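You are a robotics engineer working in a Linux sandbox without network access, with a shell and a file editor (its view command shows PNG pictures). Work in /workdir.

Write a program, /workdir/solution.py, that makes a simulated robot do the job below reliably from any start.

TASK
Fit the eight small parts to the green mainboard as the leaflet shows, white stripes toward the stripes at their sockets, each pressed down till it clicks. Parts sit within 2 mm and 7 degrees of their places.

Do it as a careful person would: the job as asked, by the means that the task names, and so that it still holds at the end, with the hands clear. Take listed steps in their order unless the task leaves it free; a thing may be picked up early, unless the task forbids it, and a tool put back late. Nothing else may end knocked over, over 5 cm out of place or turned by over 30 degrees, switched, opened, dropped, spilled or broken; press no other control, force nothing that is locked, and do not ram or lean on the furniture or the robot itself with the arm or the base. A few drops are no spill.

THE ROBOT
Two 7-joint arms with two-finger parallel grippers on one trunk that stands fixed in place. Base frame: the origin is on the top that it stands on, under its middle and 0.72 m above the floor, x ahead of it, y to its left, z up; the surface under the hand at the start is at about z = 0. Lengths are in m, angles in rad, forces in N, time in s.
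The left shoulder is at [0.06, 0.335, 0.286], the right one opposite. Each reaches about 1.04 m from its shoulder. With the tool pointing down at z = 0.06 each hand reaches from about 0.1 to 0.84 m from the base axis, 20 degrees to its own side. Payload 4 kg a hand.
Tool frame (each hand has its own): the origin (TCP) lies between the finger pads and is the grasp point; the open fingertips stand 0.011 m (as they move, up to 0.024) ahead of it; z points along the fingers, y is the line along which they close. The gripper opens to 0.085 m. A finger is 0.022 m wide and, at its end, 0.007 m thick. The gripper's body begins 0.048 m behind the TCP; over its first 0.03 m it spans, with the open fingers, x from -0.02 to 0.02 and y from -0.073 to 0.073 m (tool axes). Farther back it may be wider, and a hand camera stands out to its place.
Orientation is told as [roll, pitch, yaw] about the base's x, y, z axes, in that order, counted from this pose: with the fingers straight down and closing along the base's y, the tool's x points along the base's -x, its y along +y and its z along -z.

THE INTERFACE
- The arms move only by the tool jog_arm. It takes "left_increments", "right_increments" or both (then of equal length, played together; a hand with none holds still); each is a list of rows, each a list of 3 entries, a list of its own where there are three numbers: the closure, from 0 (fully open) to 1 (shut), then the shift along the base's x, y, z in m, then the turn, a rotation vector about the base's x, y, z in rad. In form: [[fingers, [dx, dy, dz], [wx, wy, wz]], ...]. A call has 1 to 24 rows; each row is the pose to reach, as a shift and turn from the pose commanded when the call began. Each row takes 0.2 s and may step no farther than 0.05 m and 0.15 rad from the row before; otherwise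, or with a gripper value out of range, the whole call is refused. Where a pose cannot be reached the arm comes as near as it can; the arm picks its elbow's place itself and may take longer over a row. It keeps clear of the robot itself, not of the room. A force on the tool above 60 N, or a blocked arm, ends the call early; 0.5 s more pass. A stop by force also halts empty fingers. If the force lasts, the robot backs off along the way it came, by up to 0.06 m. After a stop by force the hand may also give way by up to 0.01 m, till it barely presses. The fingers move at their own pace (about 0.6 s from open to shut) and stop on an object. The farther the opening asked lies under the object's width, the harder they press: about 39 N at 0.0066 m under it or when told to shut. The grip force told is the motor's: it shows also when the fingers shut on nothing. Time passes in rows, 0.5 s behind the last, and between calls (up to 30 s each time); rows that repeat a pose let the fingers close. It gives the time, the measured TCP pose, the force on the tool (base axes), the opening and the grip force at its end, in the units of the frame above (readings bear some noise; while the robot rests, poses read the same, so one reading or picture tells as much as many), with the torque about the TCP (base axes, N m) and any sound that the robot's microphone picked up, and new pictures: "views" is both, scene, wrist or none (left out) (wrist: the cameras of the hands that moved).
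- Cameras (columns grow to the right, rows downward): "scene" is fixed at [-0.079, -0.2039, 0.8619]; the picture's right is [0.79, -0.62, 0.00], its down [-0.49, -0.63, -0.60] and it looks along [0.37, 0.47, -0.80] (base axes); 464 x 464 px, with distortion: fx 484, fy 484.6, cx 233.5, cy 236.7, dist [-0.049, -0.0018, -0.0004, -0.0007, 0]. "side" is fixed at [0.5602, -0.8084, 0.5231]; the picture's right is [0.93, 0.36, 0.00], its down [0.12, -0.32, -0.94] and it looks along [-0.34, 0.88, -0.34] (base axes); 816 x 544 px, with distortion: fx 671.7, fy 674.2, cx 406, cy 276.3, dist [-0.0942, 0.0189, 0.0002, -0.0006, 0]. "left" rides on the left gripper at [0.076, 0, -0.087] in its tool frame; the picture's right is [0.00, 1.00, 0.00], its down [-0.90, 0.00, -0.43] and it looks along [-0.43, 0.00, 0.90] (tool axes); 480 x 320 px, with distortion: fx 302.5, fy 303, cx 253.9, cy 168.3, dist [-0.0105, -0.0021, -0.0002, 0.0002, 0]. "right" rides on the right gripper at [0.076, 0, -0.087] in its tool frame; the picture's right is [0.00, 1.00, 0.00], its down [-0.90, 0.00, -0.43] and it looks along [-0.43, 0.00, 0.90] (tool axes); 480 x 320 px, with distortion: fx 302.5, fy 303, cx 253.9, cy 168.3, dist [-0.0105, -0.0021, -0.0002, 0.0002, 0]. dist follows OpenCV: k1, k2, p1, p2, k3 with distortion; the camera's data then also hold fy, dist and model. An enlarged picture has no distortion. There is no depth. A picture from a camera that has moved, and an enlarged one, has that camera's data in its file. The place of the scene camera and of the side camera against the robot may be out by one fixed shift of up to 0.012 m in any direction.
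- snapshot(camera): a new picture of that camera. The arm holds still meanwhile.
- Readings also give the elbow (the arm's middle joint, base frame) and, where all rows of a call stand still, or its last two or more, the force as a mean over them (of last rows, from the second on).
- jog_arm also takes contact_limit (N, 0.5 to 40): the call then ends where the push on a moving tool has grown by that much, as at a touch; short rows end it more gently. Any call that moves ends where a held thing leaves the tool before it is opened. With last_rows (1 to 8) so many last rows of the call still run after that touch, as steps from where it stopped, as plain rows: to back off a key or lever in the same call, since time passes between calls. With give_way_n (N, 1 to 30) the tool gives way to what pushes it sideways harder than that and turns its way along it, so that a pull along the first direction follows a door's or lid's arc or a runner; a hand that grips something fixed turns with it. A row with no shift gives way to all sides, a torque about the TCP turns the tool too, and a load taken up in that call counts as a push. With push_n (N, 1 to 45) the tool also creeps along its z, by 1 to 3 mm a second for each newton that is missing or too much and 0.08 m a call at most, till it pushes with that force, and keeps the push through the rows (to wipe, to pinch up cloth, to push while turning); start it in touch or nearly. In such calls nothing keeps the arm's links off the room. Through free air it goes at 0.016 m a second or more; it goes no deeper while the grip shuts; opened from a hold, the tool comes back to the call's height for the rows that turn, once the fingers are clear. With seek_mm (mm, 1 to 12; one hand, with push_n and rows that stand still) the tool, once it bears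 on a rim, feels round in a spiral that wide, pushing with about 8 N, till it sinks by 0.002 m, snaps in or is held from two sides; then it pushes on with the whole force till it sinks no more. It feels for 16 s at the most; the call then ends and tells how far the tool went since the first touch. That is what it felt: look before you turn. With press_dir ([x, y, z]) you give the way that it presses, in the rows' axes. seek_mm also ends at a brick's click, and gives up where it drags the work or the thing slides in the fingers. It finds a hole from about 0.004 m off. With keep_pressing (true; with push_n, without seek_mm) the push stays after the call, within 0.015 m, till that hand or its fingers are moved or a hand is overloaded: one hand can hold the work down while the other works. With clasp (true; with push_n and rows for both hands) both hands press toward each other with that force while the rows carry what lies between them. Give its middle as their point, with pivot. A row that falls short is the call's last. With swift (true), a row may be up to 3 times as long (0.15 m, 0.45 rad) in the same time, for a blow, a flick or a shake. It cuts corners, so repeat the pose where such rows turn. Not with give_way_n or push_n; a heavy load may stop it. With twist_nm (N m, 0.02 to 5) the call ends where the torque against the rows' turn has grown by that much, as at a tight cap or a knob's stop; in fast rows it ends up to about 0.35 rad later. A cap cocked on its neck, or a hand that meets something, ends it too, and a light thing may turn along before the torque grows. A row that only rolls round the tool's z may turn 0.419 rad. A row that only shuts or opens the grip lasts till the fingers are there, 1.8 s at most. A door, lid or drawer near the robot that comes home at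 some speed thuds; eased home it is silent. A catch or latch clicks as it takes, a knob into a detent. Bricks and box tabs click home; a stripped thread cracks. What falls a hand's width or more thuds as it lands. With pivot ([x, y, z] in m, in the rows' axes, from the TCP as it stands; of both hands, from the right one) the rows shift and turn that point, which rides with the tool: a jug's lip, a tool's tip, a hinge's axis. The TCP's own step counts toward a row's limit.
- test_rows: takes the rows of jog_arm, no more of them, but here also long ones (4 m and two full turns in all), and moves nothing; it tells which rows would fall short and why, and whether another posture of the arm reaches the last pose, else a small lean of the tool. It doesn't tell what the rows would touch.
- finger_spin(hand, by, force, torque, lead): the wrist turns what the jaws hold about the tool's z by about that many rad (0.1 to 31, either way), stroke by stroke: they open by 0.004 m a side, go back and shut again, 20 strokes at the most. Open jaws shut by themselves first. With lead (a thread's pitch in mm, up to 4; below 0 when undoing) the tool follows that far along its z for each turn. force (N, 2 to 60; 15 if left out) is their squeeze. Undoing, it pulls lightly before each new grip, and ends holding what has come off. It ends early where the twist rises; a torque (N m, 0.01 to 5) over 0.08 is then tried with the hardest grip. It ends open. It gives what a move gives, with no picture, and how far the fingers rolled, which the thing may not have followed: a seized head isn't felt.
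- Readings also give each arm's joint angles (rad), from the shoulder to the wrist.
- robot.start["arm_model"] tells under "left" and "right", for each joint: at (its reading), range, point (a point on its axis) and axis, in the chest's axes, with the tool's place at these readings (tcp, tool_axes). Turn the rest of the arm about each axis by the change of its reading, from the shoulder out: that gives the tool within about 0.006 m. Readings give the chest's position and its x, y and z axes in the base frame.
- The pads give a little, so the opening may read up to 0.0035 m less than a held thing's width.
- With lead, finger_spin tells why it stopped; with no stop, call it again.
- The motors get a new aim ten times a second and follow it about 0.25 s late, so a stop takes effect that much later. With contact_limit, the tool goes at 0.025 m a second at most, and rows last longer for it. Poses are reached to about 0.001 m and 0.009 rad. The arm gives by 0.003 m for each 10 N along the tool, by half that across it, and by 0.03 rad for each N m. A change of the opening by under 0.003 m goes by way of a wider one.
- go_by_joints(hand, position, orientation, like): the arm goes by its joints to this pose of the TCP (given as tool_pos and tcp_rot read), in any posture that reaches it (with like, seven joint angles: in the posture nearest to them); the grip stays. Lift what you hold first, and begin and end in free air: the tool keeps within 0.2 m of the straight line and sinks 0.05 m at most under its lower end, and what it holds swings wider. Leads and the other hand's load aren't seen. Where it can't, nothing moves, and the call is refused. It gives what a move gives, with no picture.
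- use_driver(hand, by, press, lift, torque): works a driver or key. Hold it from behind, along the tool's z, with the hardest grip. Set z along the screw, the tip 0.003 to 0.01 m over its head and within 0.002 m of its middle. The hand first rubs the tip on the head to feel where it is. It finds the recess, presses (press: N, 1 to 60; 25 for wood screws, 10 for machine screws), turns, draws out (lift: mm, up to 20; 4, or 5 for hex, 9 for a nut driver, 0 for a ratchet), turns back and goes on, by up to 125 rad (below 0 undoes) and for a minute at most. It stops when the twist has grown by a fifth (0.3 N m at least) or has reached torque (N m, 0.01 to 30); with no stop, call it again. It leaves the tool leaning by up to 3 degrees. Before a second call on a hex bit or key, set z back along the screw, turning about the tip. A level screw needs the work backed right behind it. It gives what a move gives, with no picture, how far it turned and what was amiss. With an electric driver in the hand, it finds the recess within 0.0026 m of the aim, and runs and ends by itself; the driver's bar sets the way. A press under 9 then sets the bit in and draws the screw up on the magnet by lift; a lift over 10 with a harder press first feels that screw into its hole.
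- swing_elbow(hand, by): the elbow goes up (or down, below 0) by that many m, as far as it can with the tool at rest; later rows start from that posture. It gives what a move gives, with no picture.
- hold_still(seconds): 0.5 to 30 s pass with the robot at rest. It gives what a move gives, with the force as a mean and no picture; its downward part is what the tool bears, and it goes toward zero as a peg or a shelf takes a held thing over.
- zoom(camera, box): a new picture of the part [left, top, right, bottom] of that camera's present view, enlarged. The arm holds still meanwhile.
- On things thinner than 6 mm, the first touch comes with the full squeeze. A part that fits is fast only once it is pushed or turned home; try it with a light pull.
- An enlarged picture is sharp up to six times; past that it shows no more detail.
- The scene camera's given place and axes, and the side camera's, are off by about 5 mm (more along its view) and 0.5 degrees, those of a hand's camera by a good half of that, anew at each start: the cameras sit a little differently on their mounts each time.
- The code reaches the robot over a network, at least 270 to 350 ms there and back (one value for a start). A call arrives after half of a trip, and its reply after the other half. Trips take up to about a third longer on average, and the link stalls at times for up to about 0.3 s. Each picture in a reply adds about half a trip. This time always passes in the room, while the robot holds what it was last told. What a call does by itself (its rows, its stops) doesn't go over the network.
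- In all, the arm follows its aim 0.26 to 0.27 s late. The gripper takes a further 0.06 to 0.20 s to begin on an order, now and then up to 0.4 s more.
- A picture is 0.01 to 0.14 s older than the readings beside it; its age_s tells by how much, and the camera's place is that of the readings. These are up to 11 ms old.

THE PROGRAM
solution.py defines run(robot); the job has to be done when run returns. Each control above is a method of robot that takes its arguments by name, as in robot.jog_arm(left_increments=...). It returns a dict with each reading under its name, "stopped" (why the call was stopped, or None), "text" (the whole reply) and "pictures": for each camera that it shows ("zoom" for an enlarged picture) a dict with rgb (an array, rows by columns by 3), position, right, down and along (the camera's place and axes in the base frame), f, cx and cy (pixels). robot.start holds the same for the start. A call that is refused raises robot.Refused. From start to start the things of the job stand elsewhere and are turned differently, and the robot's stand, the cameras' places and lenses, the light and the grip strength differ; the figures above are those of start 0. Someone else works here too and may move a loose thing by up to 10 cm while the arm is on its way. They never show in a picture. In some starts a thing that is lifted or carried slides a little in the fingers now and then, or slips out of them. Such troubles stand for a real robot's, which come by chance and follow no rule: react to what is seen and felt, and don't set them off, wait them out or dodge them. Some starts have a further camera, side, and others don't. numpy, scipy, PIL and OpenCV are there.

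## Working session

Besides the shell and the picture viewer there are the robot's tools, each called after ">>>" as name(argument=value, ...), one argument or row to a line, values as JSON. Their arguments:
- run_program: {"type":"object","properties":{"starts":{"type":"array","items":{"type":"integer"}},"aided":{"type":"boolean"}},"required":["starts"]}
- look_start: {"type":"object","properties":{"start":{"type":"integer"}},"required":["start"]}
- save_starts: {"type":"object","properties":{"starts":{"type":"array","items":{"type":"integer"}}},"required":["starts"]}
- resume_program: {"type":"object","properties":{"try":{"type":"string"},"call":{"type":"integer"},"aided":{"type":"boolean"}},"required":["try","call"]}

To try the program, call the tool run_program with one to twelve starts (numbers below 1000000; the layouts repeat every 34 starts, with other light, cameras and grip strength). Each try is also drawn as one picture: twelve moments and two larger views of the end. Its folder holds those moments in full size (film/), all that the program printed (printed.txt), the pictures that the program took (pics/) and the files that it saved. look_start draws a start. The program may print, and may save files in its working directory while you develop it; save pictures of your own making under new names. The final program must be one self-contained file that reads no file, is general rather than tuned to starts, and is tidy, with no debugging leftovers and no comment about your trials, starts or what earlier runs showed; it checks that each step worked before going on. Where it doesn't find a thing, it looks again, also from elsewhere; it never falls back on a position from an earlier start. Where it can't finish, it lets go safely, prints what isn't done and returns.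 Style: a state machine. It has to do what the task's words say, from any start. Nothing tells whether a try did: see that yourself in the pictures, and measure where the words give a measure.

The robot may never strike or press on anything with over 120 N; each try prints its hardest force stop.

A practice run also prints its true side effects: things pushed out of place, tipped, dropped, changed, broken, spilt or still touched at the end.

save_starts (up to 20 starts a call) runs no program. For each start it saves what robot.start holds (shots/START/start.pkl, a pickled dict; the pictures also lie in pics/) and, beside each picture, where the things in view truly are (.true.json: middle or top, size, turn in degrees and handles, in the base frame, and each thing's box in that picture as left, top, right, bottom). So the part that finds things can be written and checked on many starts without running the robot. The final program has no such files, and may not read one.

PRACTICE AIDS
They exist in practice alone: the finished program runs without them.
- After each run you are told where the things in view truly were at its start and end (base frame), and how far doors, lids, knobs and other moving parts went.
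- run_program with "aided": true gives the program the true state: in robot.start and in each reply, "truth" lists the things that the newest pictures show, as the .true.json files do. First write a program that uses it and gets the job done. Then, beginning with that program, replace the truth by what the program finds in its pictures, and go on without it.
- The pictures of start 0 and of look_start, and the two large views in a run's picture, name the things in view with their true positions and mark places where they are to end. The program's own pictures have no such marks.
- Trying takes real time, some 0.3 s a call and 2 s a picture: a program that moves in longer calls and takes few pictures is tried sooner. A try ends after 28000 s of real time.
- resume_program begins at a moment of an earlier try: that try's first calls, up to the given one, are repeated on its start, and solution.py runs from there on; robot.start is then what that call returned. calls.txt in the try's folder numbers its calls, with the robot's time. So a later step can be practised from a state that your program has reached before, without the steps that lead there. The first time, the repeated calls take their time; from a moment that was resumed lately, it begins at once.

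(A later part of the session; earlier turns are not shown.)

```bash
cd /workdir && cat src/h_plan.py
```

```text
# ---------------------------------------------------------------- grips

PAD_HALF, PAD_CORNER = 11 * MM, 2 * MM
CELL = 0.7 * MM
MOST_TILT = math.radians(62)
ROOMY, TIGHT = 9 * MM, 4 * MM   # how much wider than the part the fingers open
RISE = 0.012                    # a part first goes straight up by this much


@dataclasses.dataclass
class Grip:
    tool: np.ndarray    # the tool's pose in the part's frame
    width: float
    spare: float = TIGHT
    flaw: float = 0.0
    family: tuple = ()  # grips of one family differ only in where the pads lie


@functools.cache
def side_view(kind, axis):
    """Cells that the part covers when seen along an axis, and its extent along that axis in each."""
    shape, plane = kind.shape, [other for other in range(3) if other != axis]
    lines = [np.arange(low + CELL / 2, high, CELL) for low, high in shape.bounds[:, plane].T]
    cells = np.stack(np.meshgrid(*lines), -1).reshape(-1, 1, 2)
    inside = np.all((cells >= shape.low[:, plane]) & (cells <= shape.high[:, plane]), axis=2)
    covered = inside.any(1)
    points = np.zeros((covered.sum(), 3))
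    points[:, plane] = cells[covered, 0]
    return (points, np.where(inside, shape.low[:, axis], np.inf).min(1)[covered],
            np.where(inside, shape.high[:, axis], -np.inf).max(1)[covered])


def grips_for(kind, frame):
    """The ways to pinch a part that lies at this pose, with the fingertips clear of the table."""
    return grips_at(kind, tuple(frame[2, :3].round(3)), round(frame[2, 3], 4))


@functools.lru_cache(maxsize=40)
def grips_at(kind, up, height):
    """The grips for a part whose origin is at this height, with `up` told in the part's frame."""
    up, grips = np.array(up), []
    for axis, degrees in itertools.product(range(3), range(0, 360, 10)):
        closing = np.eye(3)[axis]
        ahead = turn(math.radians(degrees) * closing) @ (X if axis == 2 else -Z)
        if abs(up[axis]) > 0.6 or -up @ ahead < math.cos(MOST_TILT):
            continue
        side = np.cross(closing, ahead)
        points, low, high = side_view(kind, axis)
        depth, across = points @ ahead, points @ side
        for offset in np.median(across) + np.array([0, -3, 3, -5, 5, -6, 6, -7, 7, -8, 8, -10, 10]) * MM:
            corner = height + offset * up @ side - (PAD_HALF - PAD_CORNER) * abs(up @ side)
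            deepest = PAD_CORNER + (corner - PAD_CORNER - 0.9 * MM) / -(up @ ahead)
            for tip in np.unique(np.minimum(deepest, depth.min() + np.array([6, 8.5, 11, 14, 17, 21]) * MM)):
                outside = np.hypot(np.maximum(np.abs(across - offset) - PAD_HALF + PAD_CORNER, 0),
                                   np.maximum(depth - tip + PAD_CORNER, 0)) - PAD_CORNER
                near = outside < 1.2 * MM
                if not near.any():
                    continue
                first, last = low[near].min(), high[near].max()
                held = (outside < 0) & (low < first + 0.4 * MM) & (high > last - 0.4 * MM)
                area = held.sum() * (CELL / MM) ** 2
                if area < 7:
                    continue
                lever = abs(across[held].mean() - offset) + np.linalg.norm(points[held, :2].mean(0))
                widest = near & (low < first + 0.1 * MM)
                overhang = abs(across[widest].mean() - offset) - (PAD_HALF - 2.8 * MM)
                flaw = (-0.6 * math.log(min(area / 130, 1)) + (0.03 * lever + 0.5 * max(overhang, 0)) / MM
                        + (0, 0.1, 1)[axis])
                origin = (tip - tip_reach(last - first)) * ahead + offset * side + (first + last) / 2 * closing
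                grips += [Grip(pose(origin, np.column_stack([flip * side, flip * closing, ahead])),
                               round(last - first, 4), ROOMY, flaw, (axis, degrees, flip)) for flip in (1, -1)]
    return grips


def presses_for(kind, frame):
    """The ways to set the shut fingertips on top of a part that lies at this pose."""
    balls, grips = hand_balls(0.0), []
    spot = apply(frame, kind.middle) * (1, 1, 0) + apply(frame, kind.shape.corners)[:, 2].max() * Z
    leans = [(0, 0), (0.3, 0), (-0.3, 0)] + [(0, pitch) for pitch in (0.3, 0.5, -0.3, -0.4, -0.55, -0.7)]
    for degrees, lean, offset in itertools.product(range(0, 360, 15), leans, (0 * X, X, -X, Y, -Y)):
        heading = turn(math.radians(degrees) * Z)
        rotation = heading @ TOOL_DOWN @ turn((*lean, 0))
        undersides = balls[:, :3] @ rotation.T - balls[:, 3:] * Z
        foot = undersides[undersides[:, 2] < undersides[:, 2].min() + 1e-6].mean(0)
        tool = pose(spot + 0.004 * heading @ offset - foot, rotation)
        grips.append(Grip(inverse(frame) @ tool, 0.0, MM, 0.6 * offset.any(), (degrees, lean)))
    return grips


def stand_off(tool):
    """Where the hand waits before and after it grips or releases at this tool pose."""
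    return shifted(tool, (RISE + 0.025) * Z - 0.04 * tool[:3, 2])


# ---------------------------------------------------------------- the bench


@dataclasses.dataclass(eq=False)
class Part:
    kind: Kind
    frame: np.ndarray
    agreement: float = 0.0

    @property
    def centre(self):
        return apply(self.frame, self.kind.shape.centre)


class Bench:
    """What is known to stand where."""

    def __init__(self):
        self.board = self.leaflet = None
        self.loose, self.seated, self.parking = [], set(), {}

    def seat(self, socket):
        kind, _, x, y, _, _, top = SOCKETS[socket]
        return self.board @ pose((x * MM, y * MM, top * MM - kind.plug))

    def seats(self, socket):
        seat = self.seat(socket)
        return [seat, seat @ pose(rotation=HALF_TURN)] if SOCKETS[socket][0].symmetric else [seat]

    def fitted_bodies(self, without=None):
        return [(SOCKETS[socket][0].rough, self.seat(socket)) for socket in self.seated - {without}]

    def bodies(self):
        """The board and the parts in it, as a camera sees them."""
        return [(BOARD, self.board), (BASE_PLATE, self.board)] + self.fitted_bodies()

    def beside_board(self, place):
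        """How far a place lies outside the plate that carries the board."""
        return np.max(np.abs(apply(inverse(self.board), place)[:2]) - BASE_PLATE.size[:2] / 2)

    def grounds(self, place):
        """The heights at which a part seen at this place may rest."""
        outside = self.beside_board(place)
        if outside < -0.009:
            return [PCB_TOP * MM, 0.026]
        return [0.0] if outside > 0.009 else [0.0, BASE_PLATE.bounds[1, 2]]

    def standing_blocks(self):
        """The tall things that stand still. The work space ends a fixed way from the board."""
        blocks = list(ROBOT_BLOCKS)
        if self.board is not None:
            blocks += [block(self.board, *limits) for limits in BEYOND_WORK_SPACE]
        if self.leaflet is not None:
            blocks.append(block(self.leaflet, (-0.21, 0, -0.17), (0.21, 0.297, 0), 0.008))
        return blocks

    def tall_blocks(self, hand):
        """What the whole arm has to mind while the other one is parked."""
        return self.standing_blocks() + arm_blocks(other_hand(hand), self.parking[other_hand(hand)])

    def low_blocks(self, without=None):
        """What only the hand comes near: the board, its fittings and the parts."""
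        play = np.array([0.6, 0.6, 0]) * MM
        blocks = [block(self.board, (-0.103, -0.065, 0), (0.103, 0.065, 0.0065)),
                  block(self.board, (-0.101, -0.063, 0), (-0.089, 0.063, 0.011)),
                  block(self.board, (0.089, -0.063, 0), (0.101, 0.063, 0.011)),
                  block(self.board, (-0.086, -0.056, 0), (0.086, 0.056, PCB_TOP * MM + 0.0012)),
                  block(self.board, (-0.043, 0.04, 0), (0.043, 0.049, 0.028))]
        for socket, (kind, _, x, y, width, depth, top) in enumerate(SOCKETS):
            half = np.array([width, depth, 0]) / 2 * MM + play
            blocks.append(block(self.board @ pose((x * MM, y * MM, 0)), -half, half + top * MM * Z))
            if socket in self.seated:
                blocks.append(block(self.seat(socket), *(kind.shape.bounds + [-play, play])))
        return blocks + [block(part.frame, *part.kind.shape.bounds, 1.5 * MM)
                         for part in self.loose if part is not without]


# ---------------------------------------------------------------- postures and routes

CLUTTER = block(pose(), (-3, -3, -1), (3, 3, 0.035))


def clearance(hand, joints, balls, tall, low=()):
    """Least distance from the arm, the hand and its load to the obstacles and to the arm itself."""
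    elbow, wrist, tool = forward(hand, joints)
    centres = carried(tool, balls)
    return np.minimum.reduce([gap(*arm_balls(hand, elbow, wrist), tall), gap(centres, balls[:, 3], tall + list(low)),
                              own_gap(hand, elbow, centres, balls[:, 3])])


def arm_costs(hand, tools, tall):
    """Cost and final joints (move, posture) of straight moves given by their poses (move, pose)."""
    joints, balls = postures(hand, tools), hand_balls(0.03)
    room = joint_room(joints).min(1)
    leap = np.abs(np.diff(joints, axis=1)).max(axis=(1, 3), initial=0)
    cost = np.full(room.shape, np.inf)
    move, posture = np.nonzero((room > 0.07) & (leap < 0.7))
    if len(move):
        chosen = joints[move, :, posture]
        elbow, wrist, tool = forward(hand, chosen)
        space = np.minimum(gap(*arm_balls(hand, elbow, wrist), tall),
                           own_gap(hand, elbow, carried(tool, balls), balls[:, 3])).min(1)
        straight_wrist = np.abs(chosen[..., 5]).min(1)
        cost[move, posture] = np.where(space > 0.004, 0.4 * np.abs(SWIVELS[posture])
                                       + 4 * np.maximum(0.3 - room[move, posture], 0)
                                       + 4 * np.maximum(0.3 - straight_wrist, 0)
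                                       + 20 * np.maximum(0.04 - space, 0), np.inf)
    return cost, joints[:, -1]


def swing(first, second):
    """How far apart two postures are; the roll of the hand counts little."""
    return np.linalg.norm((first - second) * (1, 1, 0.8, 0.8, 0.5, 0.6, 0.25), axis=-1)


def parking_posture(hand, blocks, board, joints):
    """A posture with the hand held high on its own side, as far from the board as there is room."""
    side = np.sign(SHOULDER[hand][1])
    options = np.array([np.array([side * heading, lean, 0, bend, 0, 1.7, 0]) * SENSE[hand]
                        for heading in np.arange(0, 1.9, 0.15) for lean in (0, -0.25) for bend in (1.0, 1.3)])
    options[:, 6] = np.clip(joints[6], -2.6, 2.6)
    space = clearance(hand, options, hand_balls(FULL_OPENING), blocks)
    away = np.linalg.norm(forward(hand, options)[2][:, :3, 3] - board[:3, 3], axis=1)
    return options[np.argmax(10 * np.minimum(space, 0.07) + away)]


def route(hand, start, goal, balls, tall, low):
    """Postures that lead from start to goal with room to spare, or None (a lazy road map)."""
    low = low + [CLUTTER]
    random = np.random.default_rng(0)
    ends = np.array([start, goal])
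    end_space = clearance(hand, ends, balls, tall, low)

    def free(first, second):
        path = np.linspace(first, second, int(np.abs(second - first).max() / 0.04) + 3)
        from_ends = np.abs(path[:, None] - ends).max(-1)
        margin = np.minimum((end_space - 0.003 + 0.04 * from_ends).min(1), 0.015)
        return np.all(clearance(hand, path, balls, tall, low) > margin)

    if free(start, goal):
        return [goal]
    for spread in (0.25, 0.5, 0.9):
        shares = np.clip(random.uniform(-0.3, 1.3, (500, 1)), 0, 1)
        nodes = start + shares * (goal - start) + random.normal(0, spread, (500, 7)) * random.uniform(0.3, 1, (500, 1))
        nodes = nodes[(joint_room(nodes) > 0.1) & (clearance(hand, nodes, balls, tall, low) > 0.02)]
        nodes = np.vstack([ends, nodes[:200]])
        lengths, checked = swing(nodes[:, None], nodes) + 0.25, set()
        while len(checked) < 700:
            before = dijkstra(lengths, indices=1, return_predecessors=True)[1]
            if before[0] < 0:
                break
            chain = [0]
            while chain[-1] != 1:
                chain.append(before[chain[-1]])
            for edge in zip(chain, chain[1:]):
                if edge not in checked:
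                    checked.add(edge)
                    if not free(*nodes[list(edge)]):
                        lengths[edge] = lengths[edge[::-1]] = 0
                        break
            else:
                return list(nodes[chain[1:]])
    return None


def sight_is_clear(eyes, targets, blocks):
    """Whether the lines from the eyes to the targets pass all blocks but the table."""
    eyes, targets = np.broadcast_arrays(eyes, targets)
    return gap(np.moveaxis(np.linspace(eyes, targets, 60), 0, -2), 0, blocks[1:]) > 0.004


def viewpoints(hand, target, distances, tall):
    """Costs and postures from which the hand's camera looks at a target."""
    tools = []
    for distance, yaw, pitch, roll in itertools.product(distances, np.radians(np.arange(0, 360, 30)),
                                                        (0, 0.35, -0.3, 0.7), (0, -0.35, 0.35)):
        rotation = turn(yaw * Z) @ TOOL_DOWN @ turn(pitch * Y) @ turn(roll * X)
        tools.append(pose(target - rotation @ apply(NOMINAL_MOUNT, distance * unit(Z - 0.1 * Y)), rotation))
    tools, balls = np.array(tools), hand_balls(FULL_OPENING)
    eyes = (tools @ NOMINAL_MOUNT)[:, :3, 3]
    steepness = unit(eyes - target)[:, 2]
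    usable = (gap(carried(tools, balls), balls[:, 3], tall + [CLUTTER]) > 0.025) & (steepness > 0.7)
    usable &= sight_is_clear(eyes, target, tall)
    if not usable.any():
        return np.zeros(0), np.zeros((0, 7))
    cost, joints = arm_costs(hand, tools[usable, None], tall)
    cost += 3 * (1 - steepness[usable, None])
    return cost[np.isfinite(cost)], joints[np.isfinite(cost)]


# ---------------------------------------------------------------- plans for moving a part

STAGING_COST, OTHER_HAND_COST, DEAD_END = 2.0, 0.7, 20.0
EASY, HARD = 5.5, 11.0  # the costs above which setting a part down, or sliding it, is considered
SLIDE = 0.04


@dataclasses.dataclass
class Transfer:
    cost: float
    part: Part
    hand: str
    grip: Grip
    goal: np.ndarray    # where the part is to go
    socket: int         # None if it is only to be set down
    joints: np.ndarray  # the posture at the first stand-off


def cheapest(transfers):
    return min(filter(None, transfers), key=lambda transfer: transfer.cost, default=None)


def pad_costs(grips, frame, blocks, spare=None):
    """How badly each grip suits a part at this pose, as far as the hand alone goes."""
    tools = frame @ np.reshape([grip.tool for grip in grips], (-1, 4, 4))
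    openings = np.reshape([(grip.width, spare or grip.spare) for grip in grips], (-1, 2))
    tilt = np.arccos(np.clip(-tools[:, 2, 2], -1, 1))
    cost = np.full(len(grips), np.inf)
    for opening in np.unique(openings[tilt < MOST_TILT], axis=0):
        rows, balls = np.flatnonzero((openings == opening).all(1) & (tilt < MOST_TILT)), hand_balls(*opening)
        centres = carried(tools[rows], balls)
        space = gap(centres, balls[:, 3], blocks[1:])
        over_table = (centres[..., 2] - balls[:, 3]).min(1)
        cost[rows] = np.where((space > 0) & (over_table > 0.3 * MM),
                              0.25 * np.maximum(3 - space / MM, 0) + 0.8 * tilt[rows], np.inf)
    return cost


def visit_costs(hand, kind, grips, frame, tall, low, spare=None):
    """Cost and stand-off joints (grip, posture) of going to a part's pose and away again."""
    tools = frame @ np.array([grip.tool for grip in grips])
    away = np.array([stand_off(tool)[:3, 3] - tool[:3, 3] - RISE * Z for tool in tools])
    shifts = np.stack([0 * away, 0 * away + RISE / 2 * Z] + [RISE * Z + share * away for share in (0, 0.2, 0.5, 1)], 1)
    line = poses(tools[:, None, :3, 3] + shifts, tools[:, None, :3, :3])
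    cost, joints = arm_costs(hand, line[:, [0, -1]], tall)
    load = load_balls(kind, frame)
    for row in np.flatnonzero(np.isfinite(cost).any(1)):
        balls = hand_balls(grips[row].width, spare or grips[row].spare)
        space = min(gap(carried(line[row], balls), balls[:, 3], tall + low).min(),
                    gap(load[:, :3] + shifts[row, 2:, None], load[:, 3], low).min() + 3 * MM)
        cost[row] += 0 if space > 0 else np.inf
    return cost, joints


class Handling:
    """The ways to take one part from a pose, with the arms as they stand."""

    def __init__(self, bench, part, frame, arms, shunned=(), holds=grips_for):
        self.bench, self.part, self.frame, self.arms, self.shunned = bench, part, frame, arms, shunned
        self.low = bench.low_blocks(without=part)
        self.blocks = bench.standing_blocks() + self.low
        grips = holds(part.kind, frame)
        grips = [grip if np.isfinite(cost) else dataclasses.replace(grip, spare=TIGHT, flaw=grip.flaw + 1)
                 for grip, cost in zip(grips, pad_costs(grips, frame, self.blocks))]
        costs = pad_costs(grips, frame, self.blocks)
        self.grips = [grip for grip, cost in zip(grips, costs) if np.isfinite(cost)]
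        self.costs = costs[np.isfinite(costs)] + [grip.flaw for grip in self.grips]
        self.picks = {}

    def pick_costs(self, hand, rows):
        fresh = [row for row in rows if (hand, row) not in self.picks]
        if fresh:
            results = visit_costs(hand, self.part.kind, [self.grips[row] for row in fresh], self.frame,
                                  self.bench.tall_blocks(hand), self.low)
            self.picks.update(zip([(hand, row) for row in fresh], zip(*results)))
        return map(np.array, zip(*[self.picks[hand, row] for row in rows]))

    def to(self, goal, socket=None, limit=np.inf):
        """The best transfer straight to a goal that costs less than the limit, or None."""
        costs = self.costs + 1.3 * pad_costs(self.grips, goal, self.blocks, TIGHT)
        families = {self.grips[row].family: row for row in np.argsort(-costs) if costs[row] < limit}
        rows, best = np.array(list(families.values()), int), None
        for hand, (joints, surcharge) in self.arms.items() if len(rows) else ():
            pick, pick_joints = self.pick_costs(hand, rows)
            pick = pick + 0.1 * swing(pick_joints, joints) + costs[rows, None] + surcharge
            pick += [[self.shunned.count((hand, self.grips[row].family))] for row in rows]
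            hopeful = np.flatnonzero(pick.min(1) < limit)
            if not len(hopeful):
                continue
            grips, pick, pick_joints = [self.grips[row] for row in rows[hopeful]], pick[hopeful], pick_joints[hopeful]
            put, put_joints = visit_costs(hand, self.part.kind, grips, goal,
                                          self.bench.tall_blocks(hand), self.low, TIGHT)
            total = pick + (put[:, None] + 0.2 * swing(pick_joints[:, :, None], put_joints[:, None])).min(2)
            row, posture = np.unravel_index(total.argmin(), total.shape)
            if total[row, posture] < limit:
                limit = total[row, posture]
                best = Transfer(limit, self.part, hand, grips[row], goal, socket, pick_joints[row, posture])
        return best

    def fitting(self, sockets, limit):
        """The best transfer straight into one of the sockets, or None."""
        best = None
        for socket in sockets:
            for seat in self.bench.seats(socket):
                best = self.to(seat, socket, best.cost if best else limit) or best
        return best

    def next_step(self, sockets, limit):
        """The best transfer into a socket or, failing that, into a better rest on the same spot."""
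        kind, stages = self.part.kind, stages_left(self.part.kind, self.frame)
        if not stages:
            return self.fitting(sockets[:1], limit)
        place, best = apply(self.frame, kind.shape.centre) * (1, 1, 0), None
        for goal in rests_at(self.bench, kind, place, range(stages)):
            best = self.to(goal, limit=best.cost if best else limit) or best
        return best

    def staging(self, sockets):
        """The best transfer to a place on the table from which the part is easier to fit, or None."""
        kind, stages, best = self.part.kind, stages_left(self.part.kind, self.frame), None
        for choice in (range(stages), [stages]):
            for place in free_places(self.bench, self.part):
                for goal in rests_at(self.bench, kind, place, choice):
                    extra = STAGING_COST + 2 * STAGING_COST * stages_left(kind, goal)
                    limit = (best.cost if best else 3 * DEAD_END) - extra
                    first = self.to(goal, limit=limit - 0.5)
                    if first is not None:
                        second = Handling(self.bench, self.part, goal, self.arms).next_step(sockets, limit - first.cost)
                        first.cost += extra + (second.cost if second else DEAD_END)
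                        best = cheapest([best, first])
                if best and best.cost < HARD - 1 + 2 * STAGING_COST * stages:
                    return best
        return best


def stages_left(kind, frame):
    """How often a part that lies so is set down before it is fitted: the stripe must first be on top."""
    if kind.symmetric:
        return 0 if abs(frame[2, 1]) > 0.8 or frame[2, 2] > 0.8 else 1
    return 0 if frame[2, 2] > 0.8 else 1 if frame[2, 2] > -0.6 else 2


def rests_at(bench, kind, place, stages):
    """The poses in which a part may be set down at a place, with so many stages left."""
    rests = [rest for rest in kind.rests if stages_left(kind, rest) in stages
             and (abs(rest[2, 1]) > 0.8 or not kind.symmetric)]
    return [pose(place, bench.board[:3, :3] @ turn(yaw * Z)) @ rest
            for rest in rests for yaw in np.radians(np.arange(0, 360, 45))]


def handiness(bench, part, places):
    """How well each place suits a part: roomy and at an easy reach. Less than 0 where it is cramped."""
    room = gap(places[:, None], 0, bench.low_blocks(without=part))
    tall_room = gap(places[:, None], 0, bench.standing_blocks()[1:])
    span = np.min([np.abs(np.linalg.norm((places - shoulder)[:, :2], axis=1) - 0.45)
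                   for shoulder in SHOULDER.values()], axis=0)
    cramped = (room < part.kind.shape.radius + 0.015) | (tall_room < 0.06)
    return 2 * np.minimum(room, 0.06) + np.minimum(tall_room, 0.16) - 0.5 * span + 0.5 - cramped


def free_places(bench, part):
    """Roomy places on the table near the board, the handiest first."""
    grid = np.stack(np.meshgrid(np.arange(-0.25, 0.26, 0.025), np.arange(-0.15, 0.16, 0.025), [0.02]), -1)
    places = apply(bench.board, grid.reshape(-1, 3))
    merit = handiness(bench, part, places) - 0.1 * np.linalg.norm(places - part.centre, axis=1)
    chosen = []
    for row in np.argsort(-merit):
        if merit[row] > 0 and all(np.linalg.norm(places[row] - other) > 0.09 for other in chosen):
            chosen.append(places[row])
    return [place * (1, 1, 0) for place in chosen[:5]]


def sliding(bench, part, arms):
    """The best way to draw a part with the fingertips toward a handier place, or None."""
    handling = Handling(bench, part, part.frame, arms, holds=presses_for)
    load = load_balls(part.kind, part.frame)
    shifts = about(2, np.radians(np.arange(0, 360, 20))) @ (SLIDE * X)
    room = gap(load[:, :3] + np.linspace(0 * shifts, shifts, 9)[:, :, None], load[:, 3], handling.blocks[1:])
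    merit = handiness(bench, part, part.centre + shifts) + 3 * np.minimum(room[-1], 0.03)
    for row in np.argsort(-merit)[:12]:
        if room[:, row].min() > min(room[0, row] - MM, 0.004):
            transfer = handling.to(shifted(part.frame, shifts[row]))
            if transfer:
                return transfer
    return None


def resting_place(bench, hand, part, grip, joints):
    """A free pose on the table for a part that is held with this grip, and the posture over it."""
    tall, low, options = bench.tall_blocks(hand), bench.low_blocks(), []
    for place, (rank, rest), yaw in itertools.product(free_places(bench, part), enumerate(part.kind.rests),
                                                      np.radians(np.arange(0, 360, 45))):
        goal = pose(place + 1.5 * MM * Z, turn(yaw * Z)) @ rest
        if np.isfinite(pad_costs([grip], goal, tall + low)[0]):
            cost, postures_there = visit_costs(hand, part.kind, [grip], goal, tall, low)
            cost = cost[0] + 0.3 * swing(postures_there[0], joints) + 2 * (rank > 0)
            options.append((cost.min(), shifted(goal, -1.5 * MM * Z), postures_there[0, cost.argmin()]))
    cost, goal, posture = min(options, key=lambda option: option[0], default=(np.inf, None, None))
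    return (goal, posture) if np.isfinite(cost) else None


def plan_transfer(bench, parts, sockets, arms, shunned):
    """The next transfer: into a socket if that is easy enough, else to a better place first."""
    handlings = [Handling(bench, part, part.frame, arms, shunned) for part in parts]
    best = None
    for handling in handlings:
        if not stages_left(handling.part.kind, handling.frame):
            best = handling.fitting(sockets, best.cost if best else np.inf) or best
    if best is None or best.cost > EASY:
        best = cheapest([best] + [handling.staging(sockets) for handling in handlings])
    if best is None or best.part.kind is FUSE and best.cost + len(shunned) > HARD:
        best = cheapest(sliding(bench, part, arms) for part in parts) or best
    return best
```

```bash
cd /workdir && cat src/j_job.py
```

```text
# ---------------------------------------------------------------- the job

FOUND, SHOWN = 0.3, 0.22    # the agreement that finds a thing, and that confirms an expected one
HOVER = 0.007               # the pins' height over the socket at the last look
MOST_SETBACKS = 14          # for one socket
STATIONS = ((0, -0.02), (-0.22, 0), (0.17, 0), (-0.1, -0.15), (0.1, -0.15), (-0.1, 0.11), (0.1, 0.11),
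            (-0.26, -0.17), (-0.28, 0.15), (0.25, -0.17), (0.26, 0.13), (-0.37, 0), (0, -0.26))

State = enum.Enum("State", "FIND_BOARD PARK CALIBRATE SURVEY CHOOSE REACH SLIDE GRASP LIFT CARRY "
                           "ALIGN INSERT RELEASE CHECK SET_DOWN RECOVER FINISH DONE")


def level_distance(first, second):
    return np.linalg.norm((first - second)[:2])


class Job:
    """The state machine: each state is the method of its name and returns the next state."""

    def __init__(self, robot):
        self.rig, self.bench = Rig(robot), Bench()
        self.hand = None            # the hand at work; the other one is parked
        self.calibrated = set()
        self.move = None            # the transfer under way
        self.held = None            # the pose of its part in the tool frame, while it is held
        self.taken_at = None        # the tool's pose when it gripped the part
        self.lost_near = []         # where to look first for a part that has gone
        self.strayed = set()        # the kinds of which a part may lie anywhere and any way up
        self.renewed = None         # the open sockets when all was last measured afresh
        self.presses = 0
        self.setbacks, self.shunned, self.false_spots = 0, [], []

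    def run(self):
        state = State.FIND_BOARD
        while state is not State.DONE:
            try:
                state = getattr(self, state.name.lower())()
            except (Setback, self.rig.robot.Refused, ArithmeticError, LookupError, ValueError, TypeError) as setback:
                print(f"{state.name}: {setback}")
                self.setbacks += 1
                if self.move is not None:
                    self.shunned.append((self.move.hand, self.move.grip.family))
                if state is State.FINISH or self.setbacks > MOST_SETBACKS + 3:
                    state = State.DONE
                else:
                    state = State.RECOVER
        self.report()

    def report(self):
        left = [SOCKETS[socket][0].name for socket in self.open_sockets()]
        print("Not fitted: " + ", ".join(left) if left else "All eight parts are fitted.")

    # What is left to do.

    def open_sockets(self):
        return [socket for socket in range(len(SOCKETS)) if socket not in self.bench.seated]

    def loose(self, kind):
        return [part for part in self.bench.loose if part.kind is kind]

    def wanted(self, kind):
        """How many loose things of a kind there should be."""
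        return 1 if kind is HOLDER else sum(SOCKETS[socket][0] is kind for socket in self.open_sockets())

    def missing(self):
        return [kind for kind in KINDS if len(self.loose(kind)) < self.wanted(kind)]

    # Moving the arms.

    def blocks_now(self, hand):
        return self.bench.standing_blocks() + arm_blocks(other_hand(hand), self.rig.joints(other_hand(hand)))

    def travel(self, hand, joints, opening=None):
        """Takes an arm to a posture along a free route, with the fingers at this opening on arrival."""
        rig = self.rig
        balls = hand_balls(round(rig.opening(hand), 3))
        if self.held is not None:
            balls = np.vstack([balls, load_balls(self.move.part.kind, self.held)])
        low = self.bench.low_blocks() if self.bench.board is not None else []
        path = route(hand, rig.joints(hand), joints, balls, self.blocks_now(hand), low)
        if path is None:
            raise Setback("there is no free route")
        rig.follow(hand, path)
        if opening is not None and abs(rig.opening(hand) - opening) > 0.002:
            rig.set_opening(hand, opening)

    def employ(self, hand):
        """Makes this the hand at work and parks the other."""
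        if self.hand not in (None, hand):
            self.travel(self.hand, self.bench.parking[self.hand])
        self.hand = hand

    def look_at(self, hand, target, distances, unlike=()):
        """Points a hand's camera at a target, turned unlike the given tool poses; tells if it can."""
        cost, joints = viewpoints(hand, target, distances, self.bench.tall_blocks(hand))
        if not len(cost):
            return False
        cost = cost + 0.35 * swing(joints, self.rig.joints(hand))
        tools = forward(hand, joints)[2]
        for tool in unlike:
            cosine = (np.einsum("nij,ij->n", tools[:, :3, :3], tool[:3, :3]) - 1) / 2
            cost += 2.5 * np.exp(2 * (cosine - 1)) + np.exp(12 * (tools[:, 2, :3] @ tool[2, :3] - 1))
        self.employ(hand)
        self.travel(hand, joints[cost.argmin()], FULL_OPENING)
        return True

    def withdraw(self):
        """Takes the hand up and back to its stand-off."""
        tool = self.rig.aim[self.hand]
        if self.rig.jog(self.hand, [shifted(tool, RISE * Z), stand_off(tool)], pace=0.012):
            raise Setback("the hand was stopped on its way up")

    # Looking.

    def hidden(self, view, point):
        """Whether a point is out of the picture or behind the robot or something tall."""
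        arms = [item for hand in HANDS for item in arm_blocks(hand, self.rig.joints(hand))
                if gap(view.eye[None], 0, [item]) > 0]
        ray = unit(point - view.eye)[None]
        return (not view.holds(view.project(point), 0.012 / view.pixel_size(point))
                or not sight_is_clear(view.eye, point + 0.01 * Z, self.bench.standing_blocks() + arms)
                or np.isfinite(cast_scene(view.cover, view.eye, ray)[0][0]))

    def identify(self, camera, kind, place):
        """Looks closely at a place for a part of a kind; notes and returns it if it is there."""
        bench, strayed = self.bench, kind in self.strayed
        view = self.rig.zoom(camera, place, kind.shape.radius + 0.016)
        frame, agreement = locate_part(view, kind, place, bench.grounds(place), bench.bodies(),
                                       toppled=strayed or not kind.plain)
        part = Part(kind, frame, agreement)
        if agreement < FOUND + 0.1 * (kind is HOLDER) or (
                not strayed and bench.beside_board(part.centre) < 0.4 * kind.shape.size.min()):
            self.false_spots.append((kind, place))
            return None
        rivals = [other for other in bench.loose if level_distance(other.centre, part.centre) < 0.012]
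        if any(other.agreement > agreement for other in rivals):
            return None
        bench.loose = [other for other in bench.loose if other not in rivals] + [part]
        if len(self.loose(kind)) > self.wanted(kind):
            bench.loose.remove(self.loose(kind)[0])
        return part if part in bench.loose else None

    def worth_a_look(self, view, kind, place, around):
        """Whether a spot of a kind's colour may be a part that is missing, or one moved close to `around`."""
        bench = self.bench
        if any(kind is other and level_distance(place, spot) < 0.015 for other, spot in self.false_spots):
            return False
        if any(view.offset(place, part.centre) < part.kind.shape.radius for part in bench.loose
               if kind is not RELAY or part.kind is not HOLDER):
            return False
        on_table = bench.beside_board(place) > (0.003 if kind.plain else -0.009)
        if len(self.loose(kind)) < self.wanted(kind):
            return on_table or kind in self.strayed
        close = around is not None and level_distance(place, around) < 0.07
        return close and on_table and kind is not HOLDER and self.wanted(kind) > 0

    def take_stock(self, camera, around=None):
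        """Brings the list of loose parts up to date with a new picture."""
        bench, view = self.bench, self.rig.snapshot(camera)
        screens = [(LEAFLET, bench.leaflet)]
        seen = [spot for spot in spots(view, bench.board, bench.bodies(), screens) if not self.hidden(view, spot[1])]
        for part in list(bench.loose):
            there = any(kind is part.kind and view.offset(place, part.centre) < 0.6 * kind.shape.radius
                        for kind, place in seen)
            if not there and part.kind is not HOLDER and not self.hidden(view, part.centre):
                bench.loose.remove(part)
                self.identify(camera, part.kind, part.centre)
        for kind, place in seen:
            if self.worth_a_look(view, kind, place, around):
                self.identify(camera, kind, place)

    def register(self, camera):
        """Corrects a fixed camera's pose so that it sees the board where the board is."""
        view = self.rig.zoom(camera, self.bench.board[:3, 3], 0.14)
        frame, agreement = refit_board(view, self.bench.board, 0.04, self.bench.fitted_bodies())
        if agreement > FOUND:
            error = apply(frame, BOARD.centre) - apply(self.bench.board, BOARD.centre)
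            self.rig.mount[camera] = shifted(view.frame, -error)
        return agreement > FOUND

    def look_in_hand(self):
        """Measures how the part sits in the fingers; returns the picture that showed it."""
        rig, kind = self.rig, self.move.part.kind
        if abs(rig.opening(self.hand) - self.move.grip.width) > 0.003:
            raise Setback(f"the {kind.name} has left its place in the fingers")
        tool = rig.tool(self.hand)
        view = rig.zoom(self.hand, apply(tool @ self.held, kind.shape.centre * (1, 1, 0.5)), kind.shape.radius + 0.014)
        held, agreement = locate_held(view, kind, tool, self.held, self.bench.bodies())
        if agreement < SHOWN:
            raise Setback(f"the {kind.name} is not seen where it should be in the fingers")
        self.held = held
        return view

    def is_seated(self, socket):
        """Whether the hand's camera shows the part in its seat, the right way round."""
        kind, seat = SOCKETS[socket][0], self.bench.seat(socket)
        view = self.rig.zoom(self.hand, apply(seat, kind.shape.centre), kind.shape.radius + 0.012)
        others = [(BOARD, self.bench.board)] + self.bench.fitted_bodies(without=socket)
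        frame, agreement = fit_edges([view], kind.shape, seat, slack_of([0.0015] * 3, [0.03] * 3), FINE, others)
        distance, angle = apart(frame, seat)
        return agreement > SHOWN and distance < 0.0025 and angle < 0.12

    # The states.

    def board_views(self):
        """Pictures in which to seek the board: the first ones, then new ones from elsewhere."""
        for camera in self.rig.fixed_cameras + list(HANDS):
            yield camera, self.rig.view(camera)
        for hand, y in (("right", 0.0), ("left", 0.5), ("right", 0.25), ("right", -0.3)):
            self.bench.parking = {name: self.rig.joints(name) for name in HANDS}
            self.hand = None
            if self.look_at(hand, np.array([0.28, y, 0]), [0.48]):
                for camera in [hand] + self.rig.fixed_cameras:
                    yield camera, self.rig.snapshot(camera)

    def find_board(self):
        for camera, view in self.board_views():
            guess, agreement = locate_board(view)
            if agreement > 0.2:
                frame, agreement = refit_board(self.rig.zoom(camera, guess[:3, 3], 0.13), guess, 0.006)
                if agreement > FOUND:
                    self.bench.board = level(frame)
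                    return State.PARK
        print("The mainboard was not found.")
        return State.DONE

    def park(self):
        """Finds the leaflet and clears both arms away from the board."""
        rig, bench = self.rig, self.bench
        bench.leaflet = locate_leaflet([rig.view(camera) for camera in rig.fixed_cameras], bench.board)[0]
        self.hand = None
        for hand in sorted(HANDS, key=lambda name: -level_distance(rig.tool(name)[:3, 3], bench.board[:3, 3])):
            bench.parking[hand] = parking_posture(hand, bench.standing_blocks(), bench.board, rig.joints(hand))
            self.travel(hand, bench.parking[hand])
        bench.leaflet = locate_leaflet([rig.snapshot(camera) for camera in rig.fixed_cameras], bench.board)[0]
        return State.CALIBRATE

    def calibrate(self):
        """Measures the board and the mount of a hand's camera from several sides."""
        rig, bench = self.rig, self.bench
        target = apply(bench.board, BOARD.centre)
        hand = self.move.hand if self.move else min(
            HANDS, key=lambda name: abs(level_distance(SHOULDER[name], target) - 0.42))
        tools, sightings, views, guess = [], [], [], bench.board
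        while True:
            if len(tools) > 8 or not self.look_at(hand, apply(guess, BOARD.centre),
                                                  [0.21, 0.26] if sightings else [0.3], tools):
                raise Setback(f"the {hand} hand's camera gave no agreeing views of the board")
            view = rig.snapshot(hand)
            tools.append(rig.tool(hand))
            span = 0.02 if sightings or self.calibrated else 0.06
            frame, agreement = refit_board(view, guess, span, bench.fitted_bodies())
            if agreement > FOUND:
                sightings.append((tools[-1], inverse(view.frame) @ frame))
                views.append(view)
                guess = level(frame)
            if len(sightings) == 4:
                mount, board, misfits = calibrate_mount(sightings, guess)
                if misfits.max() < len(tools):
                    break
                del sightings[misfits.argmax()], views[misfits.argmax()]
        rig.mount[hand], bench.board = mount, board
        first, self.move = not self.calibrated, None
        self.calibrated.add(hand)
        if not first:
            return State.CHOOSE
        for view, (tool, _) in zip(views, sightings):
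            view.frame = tool @ mount
        fixed = [rig.view(camera) for camera in rig.fixed_cameras if self.register(camera)]
        frame, agreement = locate_leaflet(fixed + views, board)
        if agreement > 0.1:
            bench.leaflet = frame
        return State.SURVEY

    def survey(self):
        """Looks over the table from one station after another till all parts are known."""
        bench = self.bench
        targets = [apply(bench.board, (x, y, 0.02)) for x, y in STATIONS]
        if self.lost_near:
            targets = self.lost_near + sorted(targets, key=lambda target: level_distance(target, self.lost_near[0]))
        self.false_spots, self.lost_near = [], []
        distances = [0.36, 0.3, 0.25] if self.setbacks % 2 == 0 else [0.27, 0.22]
        for target in targets:
            hands = sorted(self.calibrated, key=lambda name: name != self.hand) + list(set(HANDS) - self.calibrated)
            if any(self.look_at(hand, target, distances) for hand in hands):
                self.take_stock(self.hand)
            if not self.missing():
                return State.CHOOSE
        self.travel(self.hand, bench.parking[self.hand])
        for camera in self.rig.fixed_cameras:
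            if self.missing():
                self.take_stock(camera)
        kind = SOCKETS[self.open_sockets()[0]][0]
        if not self.loose(kind):
            self.setbacks += 2 * (kind in self.strayed)
            self.strayed.add(kind)
            raise Setback(f"no {kind.name} was found")
        return State.CHOOSE

    def choose(self):
        """Plans the next transfer, in the leaflet's order."""
        self.move, self.taken_at, sockets = None, None, self.open_sockets()
        if not sockets or self.setbacks > MOST_SETBACKS:
            return State.FINISH
        if self.setbacks > MOST_SETBACKS / 2 and self.renewed != sockets:
            self.renewed, self.bench.loose, self.calibrated = sockets, [], set()
            return State.CALIBRATE
        kind = SOCKETS[sockets[0]][0]
        if not self.loose(kind):
            return State.SURVEY
        arms = {hand: (self.rig.joints(hand), OTHER_HAND_COST * ((hand != self.hand) + (hand not in self.calibrated)))
                for hand in HANDS}
        sockets = [socket for socket in sockets if SOCKETS[socket][0] is kind]
        self.move = plan_transfer(self.bench, self.loose(kind), sockets, arms, self.shunned)
        if self.move is None:
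            self.lost_near = [self.loose(kind)[0].centre]
            self.bench.loose.remove(self.loose(kind)[0])
            raise Setback(f"no way was found to take the {kind.name}")
        return State.REACH if self.move.hand in self.calibrated else State.CALIBRATE

    def reach(self):
        """Goes to the stand-off and looks whether the part and its neighbours lie as planned."""
        move, bench = self.move, self.bench
        self.employ(move.hand)
        self.travel(move.hand, move.joints, move.grip.width + move.grip.spare)
        planned = move.part
        bench.loose.remove(planned)
        move.part = self.identify(move.hand, planned.kind, planned.centre)
        before = list(bench.loose)
        self.false_spots = [spot for spot in self.false_spots if spot[0] is not planned.kind]
        self.take_stock(move.hand, around=planned.centre)
        if move.part is None:
            self.lost_near = [planned.centre]
            raise Setback(f"the {planned.kind.name} is no longer where it was")
        if planned.kind.symmetric and apart(move.part.frame, planned.frame)[1] > 2.5:
            move.part.frame = move.part.frame @ pose(rotation=HALF_TURN)
        distance, angle = apart(move.part.frame, planned.frame)
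        newcomers = [part for part in bench.loose if level_distance(part.centre, planned.centre) < 0.1
                     and all(level_distance(part.centre, other.centre) > 0.004 for other in before)]
        if distance > 0.004 or angle > 0.12 or newcomers or move.part not in bench.loose:
            self.setbacks += 0.5
            return State.CHOOSE
        return State.GRASP if move.grip.width else State.SLIDE

    def approach(self):
        """Takes the hand from the stand-off to just over the part; returns the tool's pose at the part."""
        target = self.move.part.frame @ self.move.grip.tool
        if self.rig.jog(self.hand, [stand_off(target), shifted(target, RISE * Z)], pace=0.012, contact_limit=5):
            raise Setback("the hand met something on its way to the part")
        self.rig.settle(self.hand, shifted(target, RISE * Z), 1.2 * MM)
        return target

    def slide(self):
        """Presses lightly on the part and draws it along the table."""
        rig, hand, move = self.rig, self.hand, self.move
        self.taken_at = self.approach()
        if not rig.jog(hand, [shifted(rig.aim[hand], -(RISE + 0.004) * Z)], pace=0.0015, contact_limit=2):
            raise Setback(f"the fingertips did not touch the {move.part.kind.name}")
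        shift = (move.goal[:3, 3] - move.part.frame[:3, 3]) * (1, 1, 0)
        rig.jog(hand, [shifted(rig.aim[hand], shift)], pace=0.003, push_n=4, press_dir=[0, 0, -1])
        rig.aim[hand] = rig.tool(hand)
        self.withdraw()
        self.bench.loose.remove(move.part)
        self.lost_near = [move.part.centre + shift / 2]
        self.setbacks += 1
        return State.SURVEY

    def grasp(self):
        """Comes down over the part, feeling its way, and shuts the fingers."""
        rig, hand, move = self.rig, self.hand, self.move
        target, balls = self.approach(), hand_balls(move.grip.width)
        on_table = (carried(target, balls)[:, 2] - balls[:, 3]).min() < 1.5 * MM
        across = unit(np.cross(target[:3, 1], Z))
        for tries_left in (3, 2, 1, 0):
            depth = rig.tool(hand)[2, 3] - target[2, 3] + 1.2 * MM * on_table
            rig.jog(hand, [shifted(rig.aim[hand], -depth * Z)], pace=0.0015, contact_limit=3)
            miss = rig.tool(hand)[:3, 3] - target[:3, 3]
            if abs(miss @ across) < (0.8 * MM if on_table else 2 * MM) or not tries_left:
                break
            rig.jog(hand, [shifted(rig.aim[hand], 0.003 * Z - 0.6 * miss * (1, 1, 0))])
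        if miss[2] > 2.5 * MM:
            raise Setback("the fingers came down on something")
        if abs(miss @ across) > (1.8 * MM if on_table else 4 * MM):
            raise Setback("the hand does not get to its place")
        rig.set_opening(hand, 0)
        self.taken_at = rig.tool(hand)
        if abs(rig.opening(hand) - move.grip.width) > 2 * MM:
            raise Setback(f"the fingers did not close on the {move.part.kind.name} as planned")
        slip = (inverse(self.taken_at) @ target)[:3, 3] * (1, 0, 1)
        self.held = shifted(inverse(move.grip.tool), slip)
        self.bench.loose.remove(move.part)
        return State.LIFT

    def lift(self):
        """Lifts the part, unless it proves to be fast in its socket, and looks how it is held."""
        rig, hand, move = self.rig, self.hand, self.move
        tool = rig.aim[hand]
        if rig.jog(hand, [shifted(tool, RISE * Z)], pace=0.002, contact_limit=5):
            for socket in self.open_sockets():
                if SOCKETS[socket][0] is move.part.kind and any(
                        alike(seat, move.part.frame, 0.003, 0.15) for seat in self.bench.seats(socket)):
                    move.socket = socket
                    return State.RELEASE
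            raise Setback(f"the {move.part.kind.name} did not come up with the hand")
        if rig.jog(hand, [stand_off(tool)], pace=0.012):
            raise Setback(f"the lift of the {move.part.kind.name} was stopped")
        view, kind = self.look_in_hand(), move.part.kind
        if not kind.symmetric and seems_reversed(view, kind, rig.tool(hand) @ self.held, self.bench.bodies()):
            raise Setback(f"the {kind.name} seems to be the other way round")
        return State.CARRY

    def carry(self):
        """Takes the part to the stand-off over its goal."""
        move, hand = self.move, self.hand
        tall, low = self.bench.tall_blocks(hand), self.bench.low_blocks()
        grips = [Grip(inverse(self.held), move.grip.width), move.grip]
        cost, joints = visit_costs(hand, move.part.kind, grips, move.goal, tall, low, TIGHT)
        cost = cost + 0.2 * swing(joints, self.rig.joints(hand)) + [[0], [1]]
        if not np.isfinite(cost).any():
            raise Setback("the goal cannot be reached with this grip")
        self.travel(hand, joints[np.unravel_index(cost.argmin(), cost.shape)])
        self.presses = 0
        return State.SET_DOWN if move.socket is None else State.ALIGN

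    def align(self):
        """Hovers over the socket and sets the part true to it by what one picture shows of both."""
        rig, hand, bench, move = self.rig, self.hand, self.bench, self.move
        kind, seat = move.part.kind, move.goal
        for _ in range(4):
            hover = shifted(seat @ inverse(self.held), (kind.plug + HOVER) * Z)
            if rig.jog(hand, [hover], pace=0.012, contact_limit=5):
                raise Setback("the hand was stopped on its way to the socket")
            view = self.look_in_hand()
            others = bench.fitted_bodies() + [(kind.shape, rig.tool(hand) @ self.held)]
            board, agreement = fit_edges([view], BOARD, bench.board, slack_of([0.001, 0.001, 0.0001], [0.0003] * 3),
                                         FINE, others)
            if agreement > FOUND:
                seat = board @ inverse(bench.board) @ move.goal
            target = seat @ inverse(self.held)
            balls = hand_balls(move.grip.width, TIGHT)
            if gap(carried(move.goal @ inverse(self.held), balls), balls[:, 3], bench.low_blocks()) < -1.0 * MM:
                raise Setback("the part sits so that the fingers would meet the board's fittings")
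            distance, angle = apart(shifted(target, (kind.plug + HOVER) * Z), hover)
            if distance < 0.003 and angle < 0.08:
                break
        low_hover = shifted(target, (kind.plug + 0.003) * Z)
        if not rig.jog(hand, [low_hover], pace=0.003, contact_limit=4):
            rig.settle(hand, low_hover, 0.8 * MM)
        return State.INSERT

    def insert(self):
        """Presses the part home; without a click a light pull tells whether it is fast."""
        rig, hand, move = self.rig, self.hand, self.move
        rig.press_down(hand, 25 + 7 * self.presses, 3 + self.presses)
        self.presses += 1
        if abs(rig.opening(hand) - move.grip.width) > 0.003:
            raise Setback(f"the {move.part.kind.name} has left its place in the fingers")
        if rig.clicked:
            return State.RELEASE
        height = (rig.tool(hand) @ self.held)[2, 3] - move.goal[2, 3]
        rise = max(move.part.kind.plug + HOVER - height, 0.004)
        caught = rig.jog(hand, [shifted(rig.aim[hand], rise * Z)], pace=0.001, contact_limit=5)
        if caught and rig.force(hand)[2] < 0 and height < 0.0015:
            return State.RELEASE
        if self.presses < 3:
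            return State.ALIGN
        raise Setback(f"the {move.part.kind.name} does not go into its socket")

    def release(self):
        self.rig.set_opening(self.hand, self.move.grip.width + TIGHT)
        self.held = None
        self.withdraw()
        return State.CHOOSE if self.move.socket is None else State.CHECK

    def check(self):
        """Confirms by picture that the part that clicked is in its seat."""
        socket = self.move.socket
        place = apply(self.bench.seat(socket), SOCKETS[socket][0].shape.centre)
        self.bench.seated.add(socket)
        if not (self.is_seated(socket) or self.look_at(self.hand, place, [0.2, 0.25], [self.rig.tool(self.hand)])
                and self.is_seated(socket)):
            self.bench.seated.remove(socket)
            self.lost_near = [place]
            raise Setback(f"the {SOCKETS[socket][0].name} is not seen in its seat")
        self.setbacks, self.shunned, self.strayed = 0, [], set()
        return State.CHOOSE

    def set_down(self):
        """Lowers the part till it touches the table."""
        rig, hand, move = self.rig, self.hand, self.move
        if self.presses == 0:
            self.look_in_hand()
        target = move.goal @ inverse(self.held)
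        if not rig.jog(hand, [shifted(target, 0.008 * Z)], pace=0.012, contact_limit=4):
            rig.jog(hand, [shifted(target, -0.002 * Z)], pace=0.001, contact_limit=2)
        self.bench.loose.append(Part(move.part.kind, move.goal))
        self.setbacks += 0.5
        return State.RELEASE

    def recover(self):
        """Gets the hand free and empty after a setback."""
        rig, hand, move = self.rig, self.hand, self.move
        if self.taken_at is not None:
            self.strayed.add(move.part.kind)
        if self.bench.board is None:
            return State.FIND_BOARD
        if len(self.bench.parking) < len(HANDS) or hand is None:
            return State.PARK
        if self.held is not None and rig.opening(hand) > 0.003 and self.setbacks <= MOST_SETBACKS + 2:
            return self.put_aside()
        if self.held is not None:
            ends = np.array([rig.tool(hand)[:3, 3], move.part.centre]) * (1, 1, 0) + 0.02 * Z
            self.lost_near = [ends.mean(0), *ends] if level_distance(*ends) > 0.1 else [ends[0]]
            self.held = None
        if rig.closure[hand] == 1 and move is not None:
            rig.set_opening(hand, max(rig.opening(hand), move.grip.width) + TIGHT)
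        if rig.tool(hand)[2, 3] < 0.09:
            self.withdraw()
        return State.CHOOSE if self.calibrated else State.CALIBRATE

    def put_aside(self):
        """Turns the transfer under way into one that sets the held part down on the table."""
        rig, hand, move = self.rig, self.hand, self.move
        tool = rig.aim[hand]
        if tool[2, 3] < 0.1 and rig.jog(hand, [shifted(tool, RISE * Z), stand_off(tool)], pace=0.006, contact_limit=8):
            self.held = None
            raise Setback("the held part does not come free")
        move.socket, self.presses = None, 1
        place = resting_place(self.bench, hand, move.part, Grip(inverse(self.held), move.grip.width), rig.joints(hand))
        move.goal, joints = place or (self.taken_at @ self.held, move.joints)
        self.travel(hand, joints)
        return State.SET_DOWN

    def finish(self):
        """Looks over the whole board once more and takes the hands clear."""
        bench = self.bench
        if not self.open_sockets() and self.look_at(self.hand, apply(bench.board, BOARD.centre), [0.26, 0.32]):
            view = self.rig.snapshot(self.hand)
            for socket in sorted(bench.seated):
                others = [(BOARD, bench.board)] + bench.fitted_bodies(without=socket)
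                slack = slack_of([0.001] * 3, [0.02] * 3)
                agreement = fit_edges([view], SOCKETS[socket][0].rough, bench.seat(socket), slack, FINE[:2], others)[1]
                if agreement < SHOWN and not self.is_seated(socket):
                    print(f"The {SOCKETS[socket][0].name} clicked but is not clearly seen in its seat.")
        self.travel(self.hand, bench.parking[self.hand])
        return State.DONE


def run(robot):
    Job(robot).run()
```

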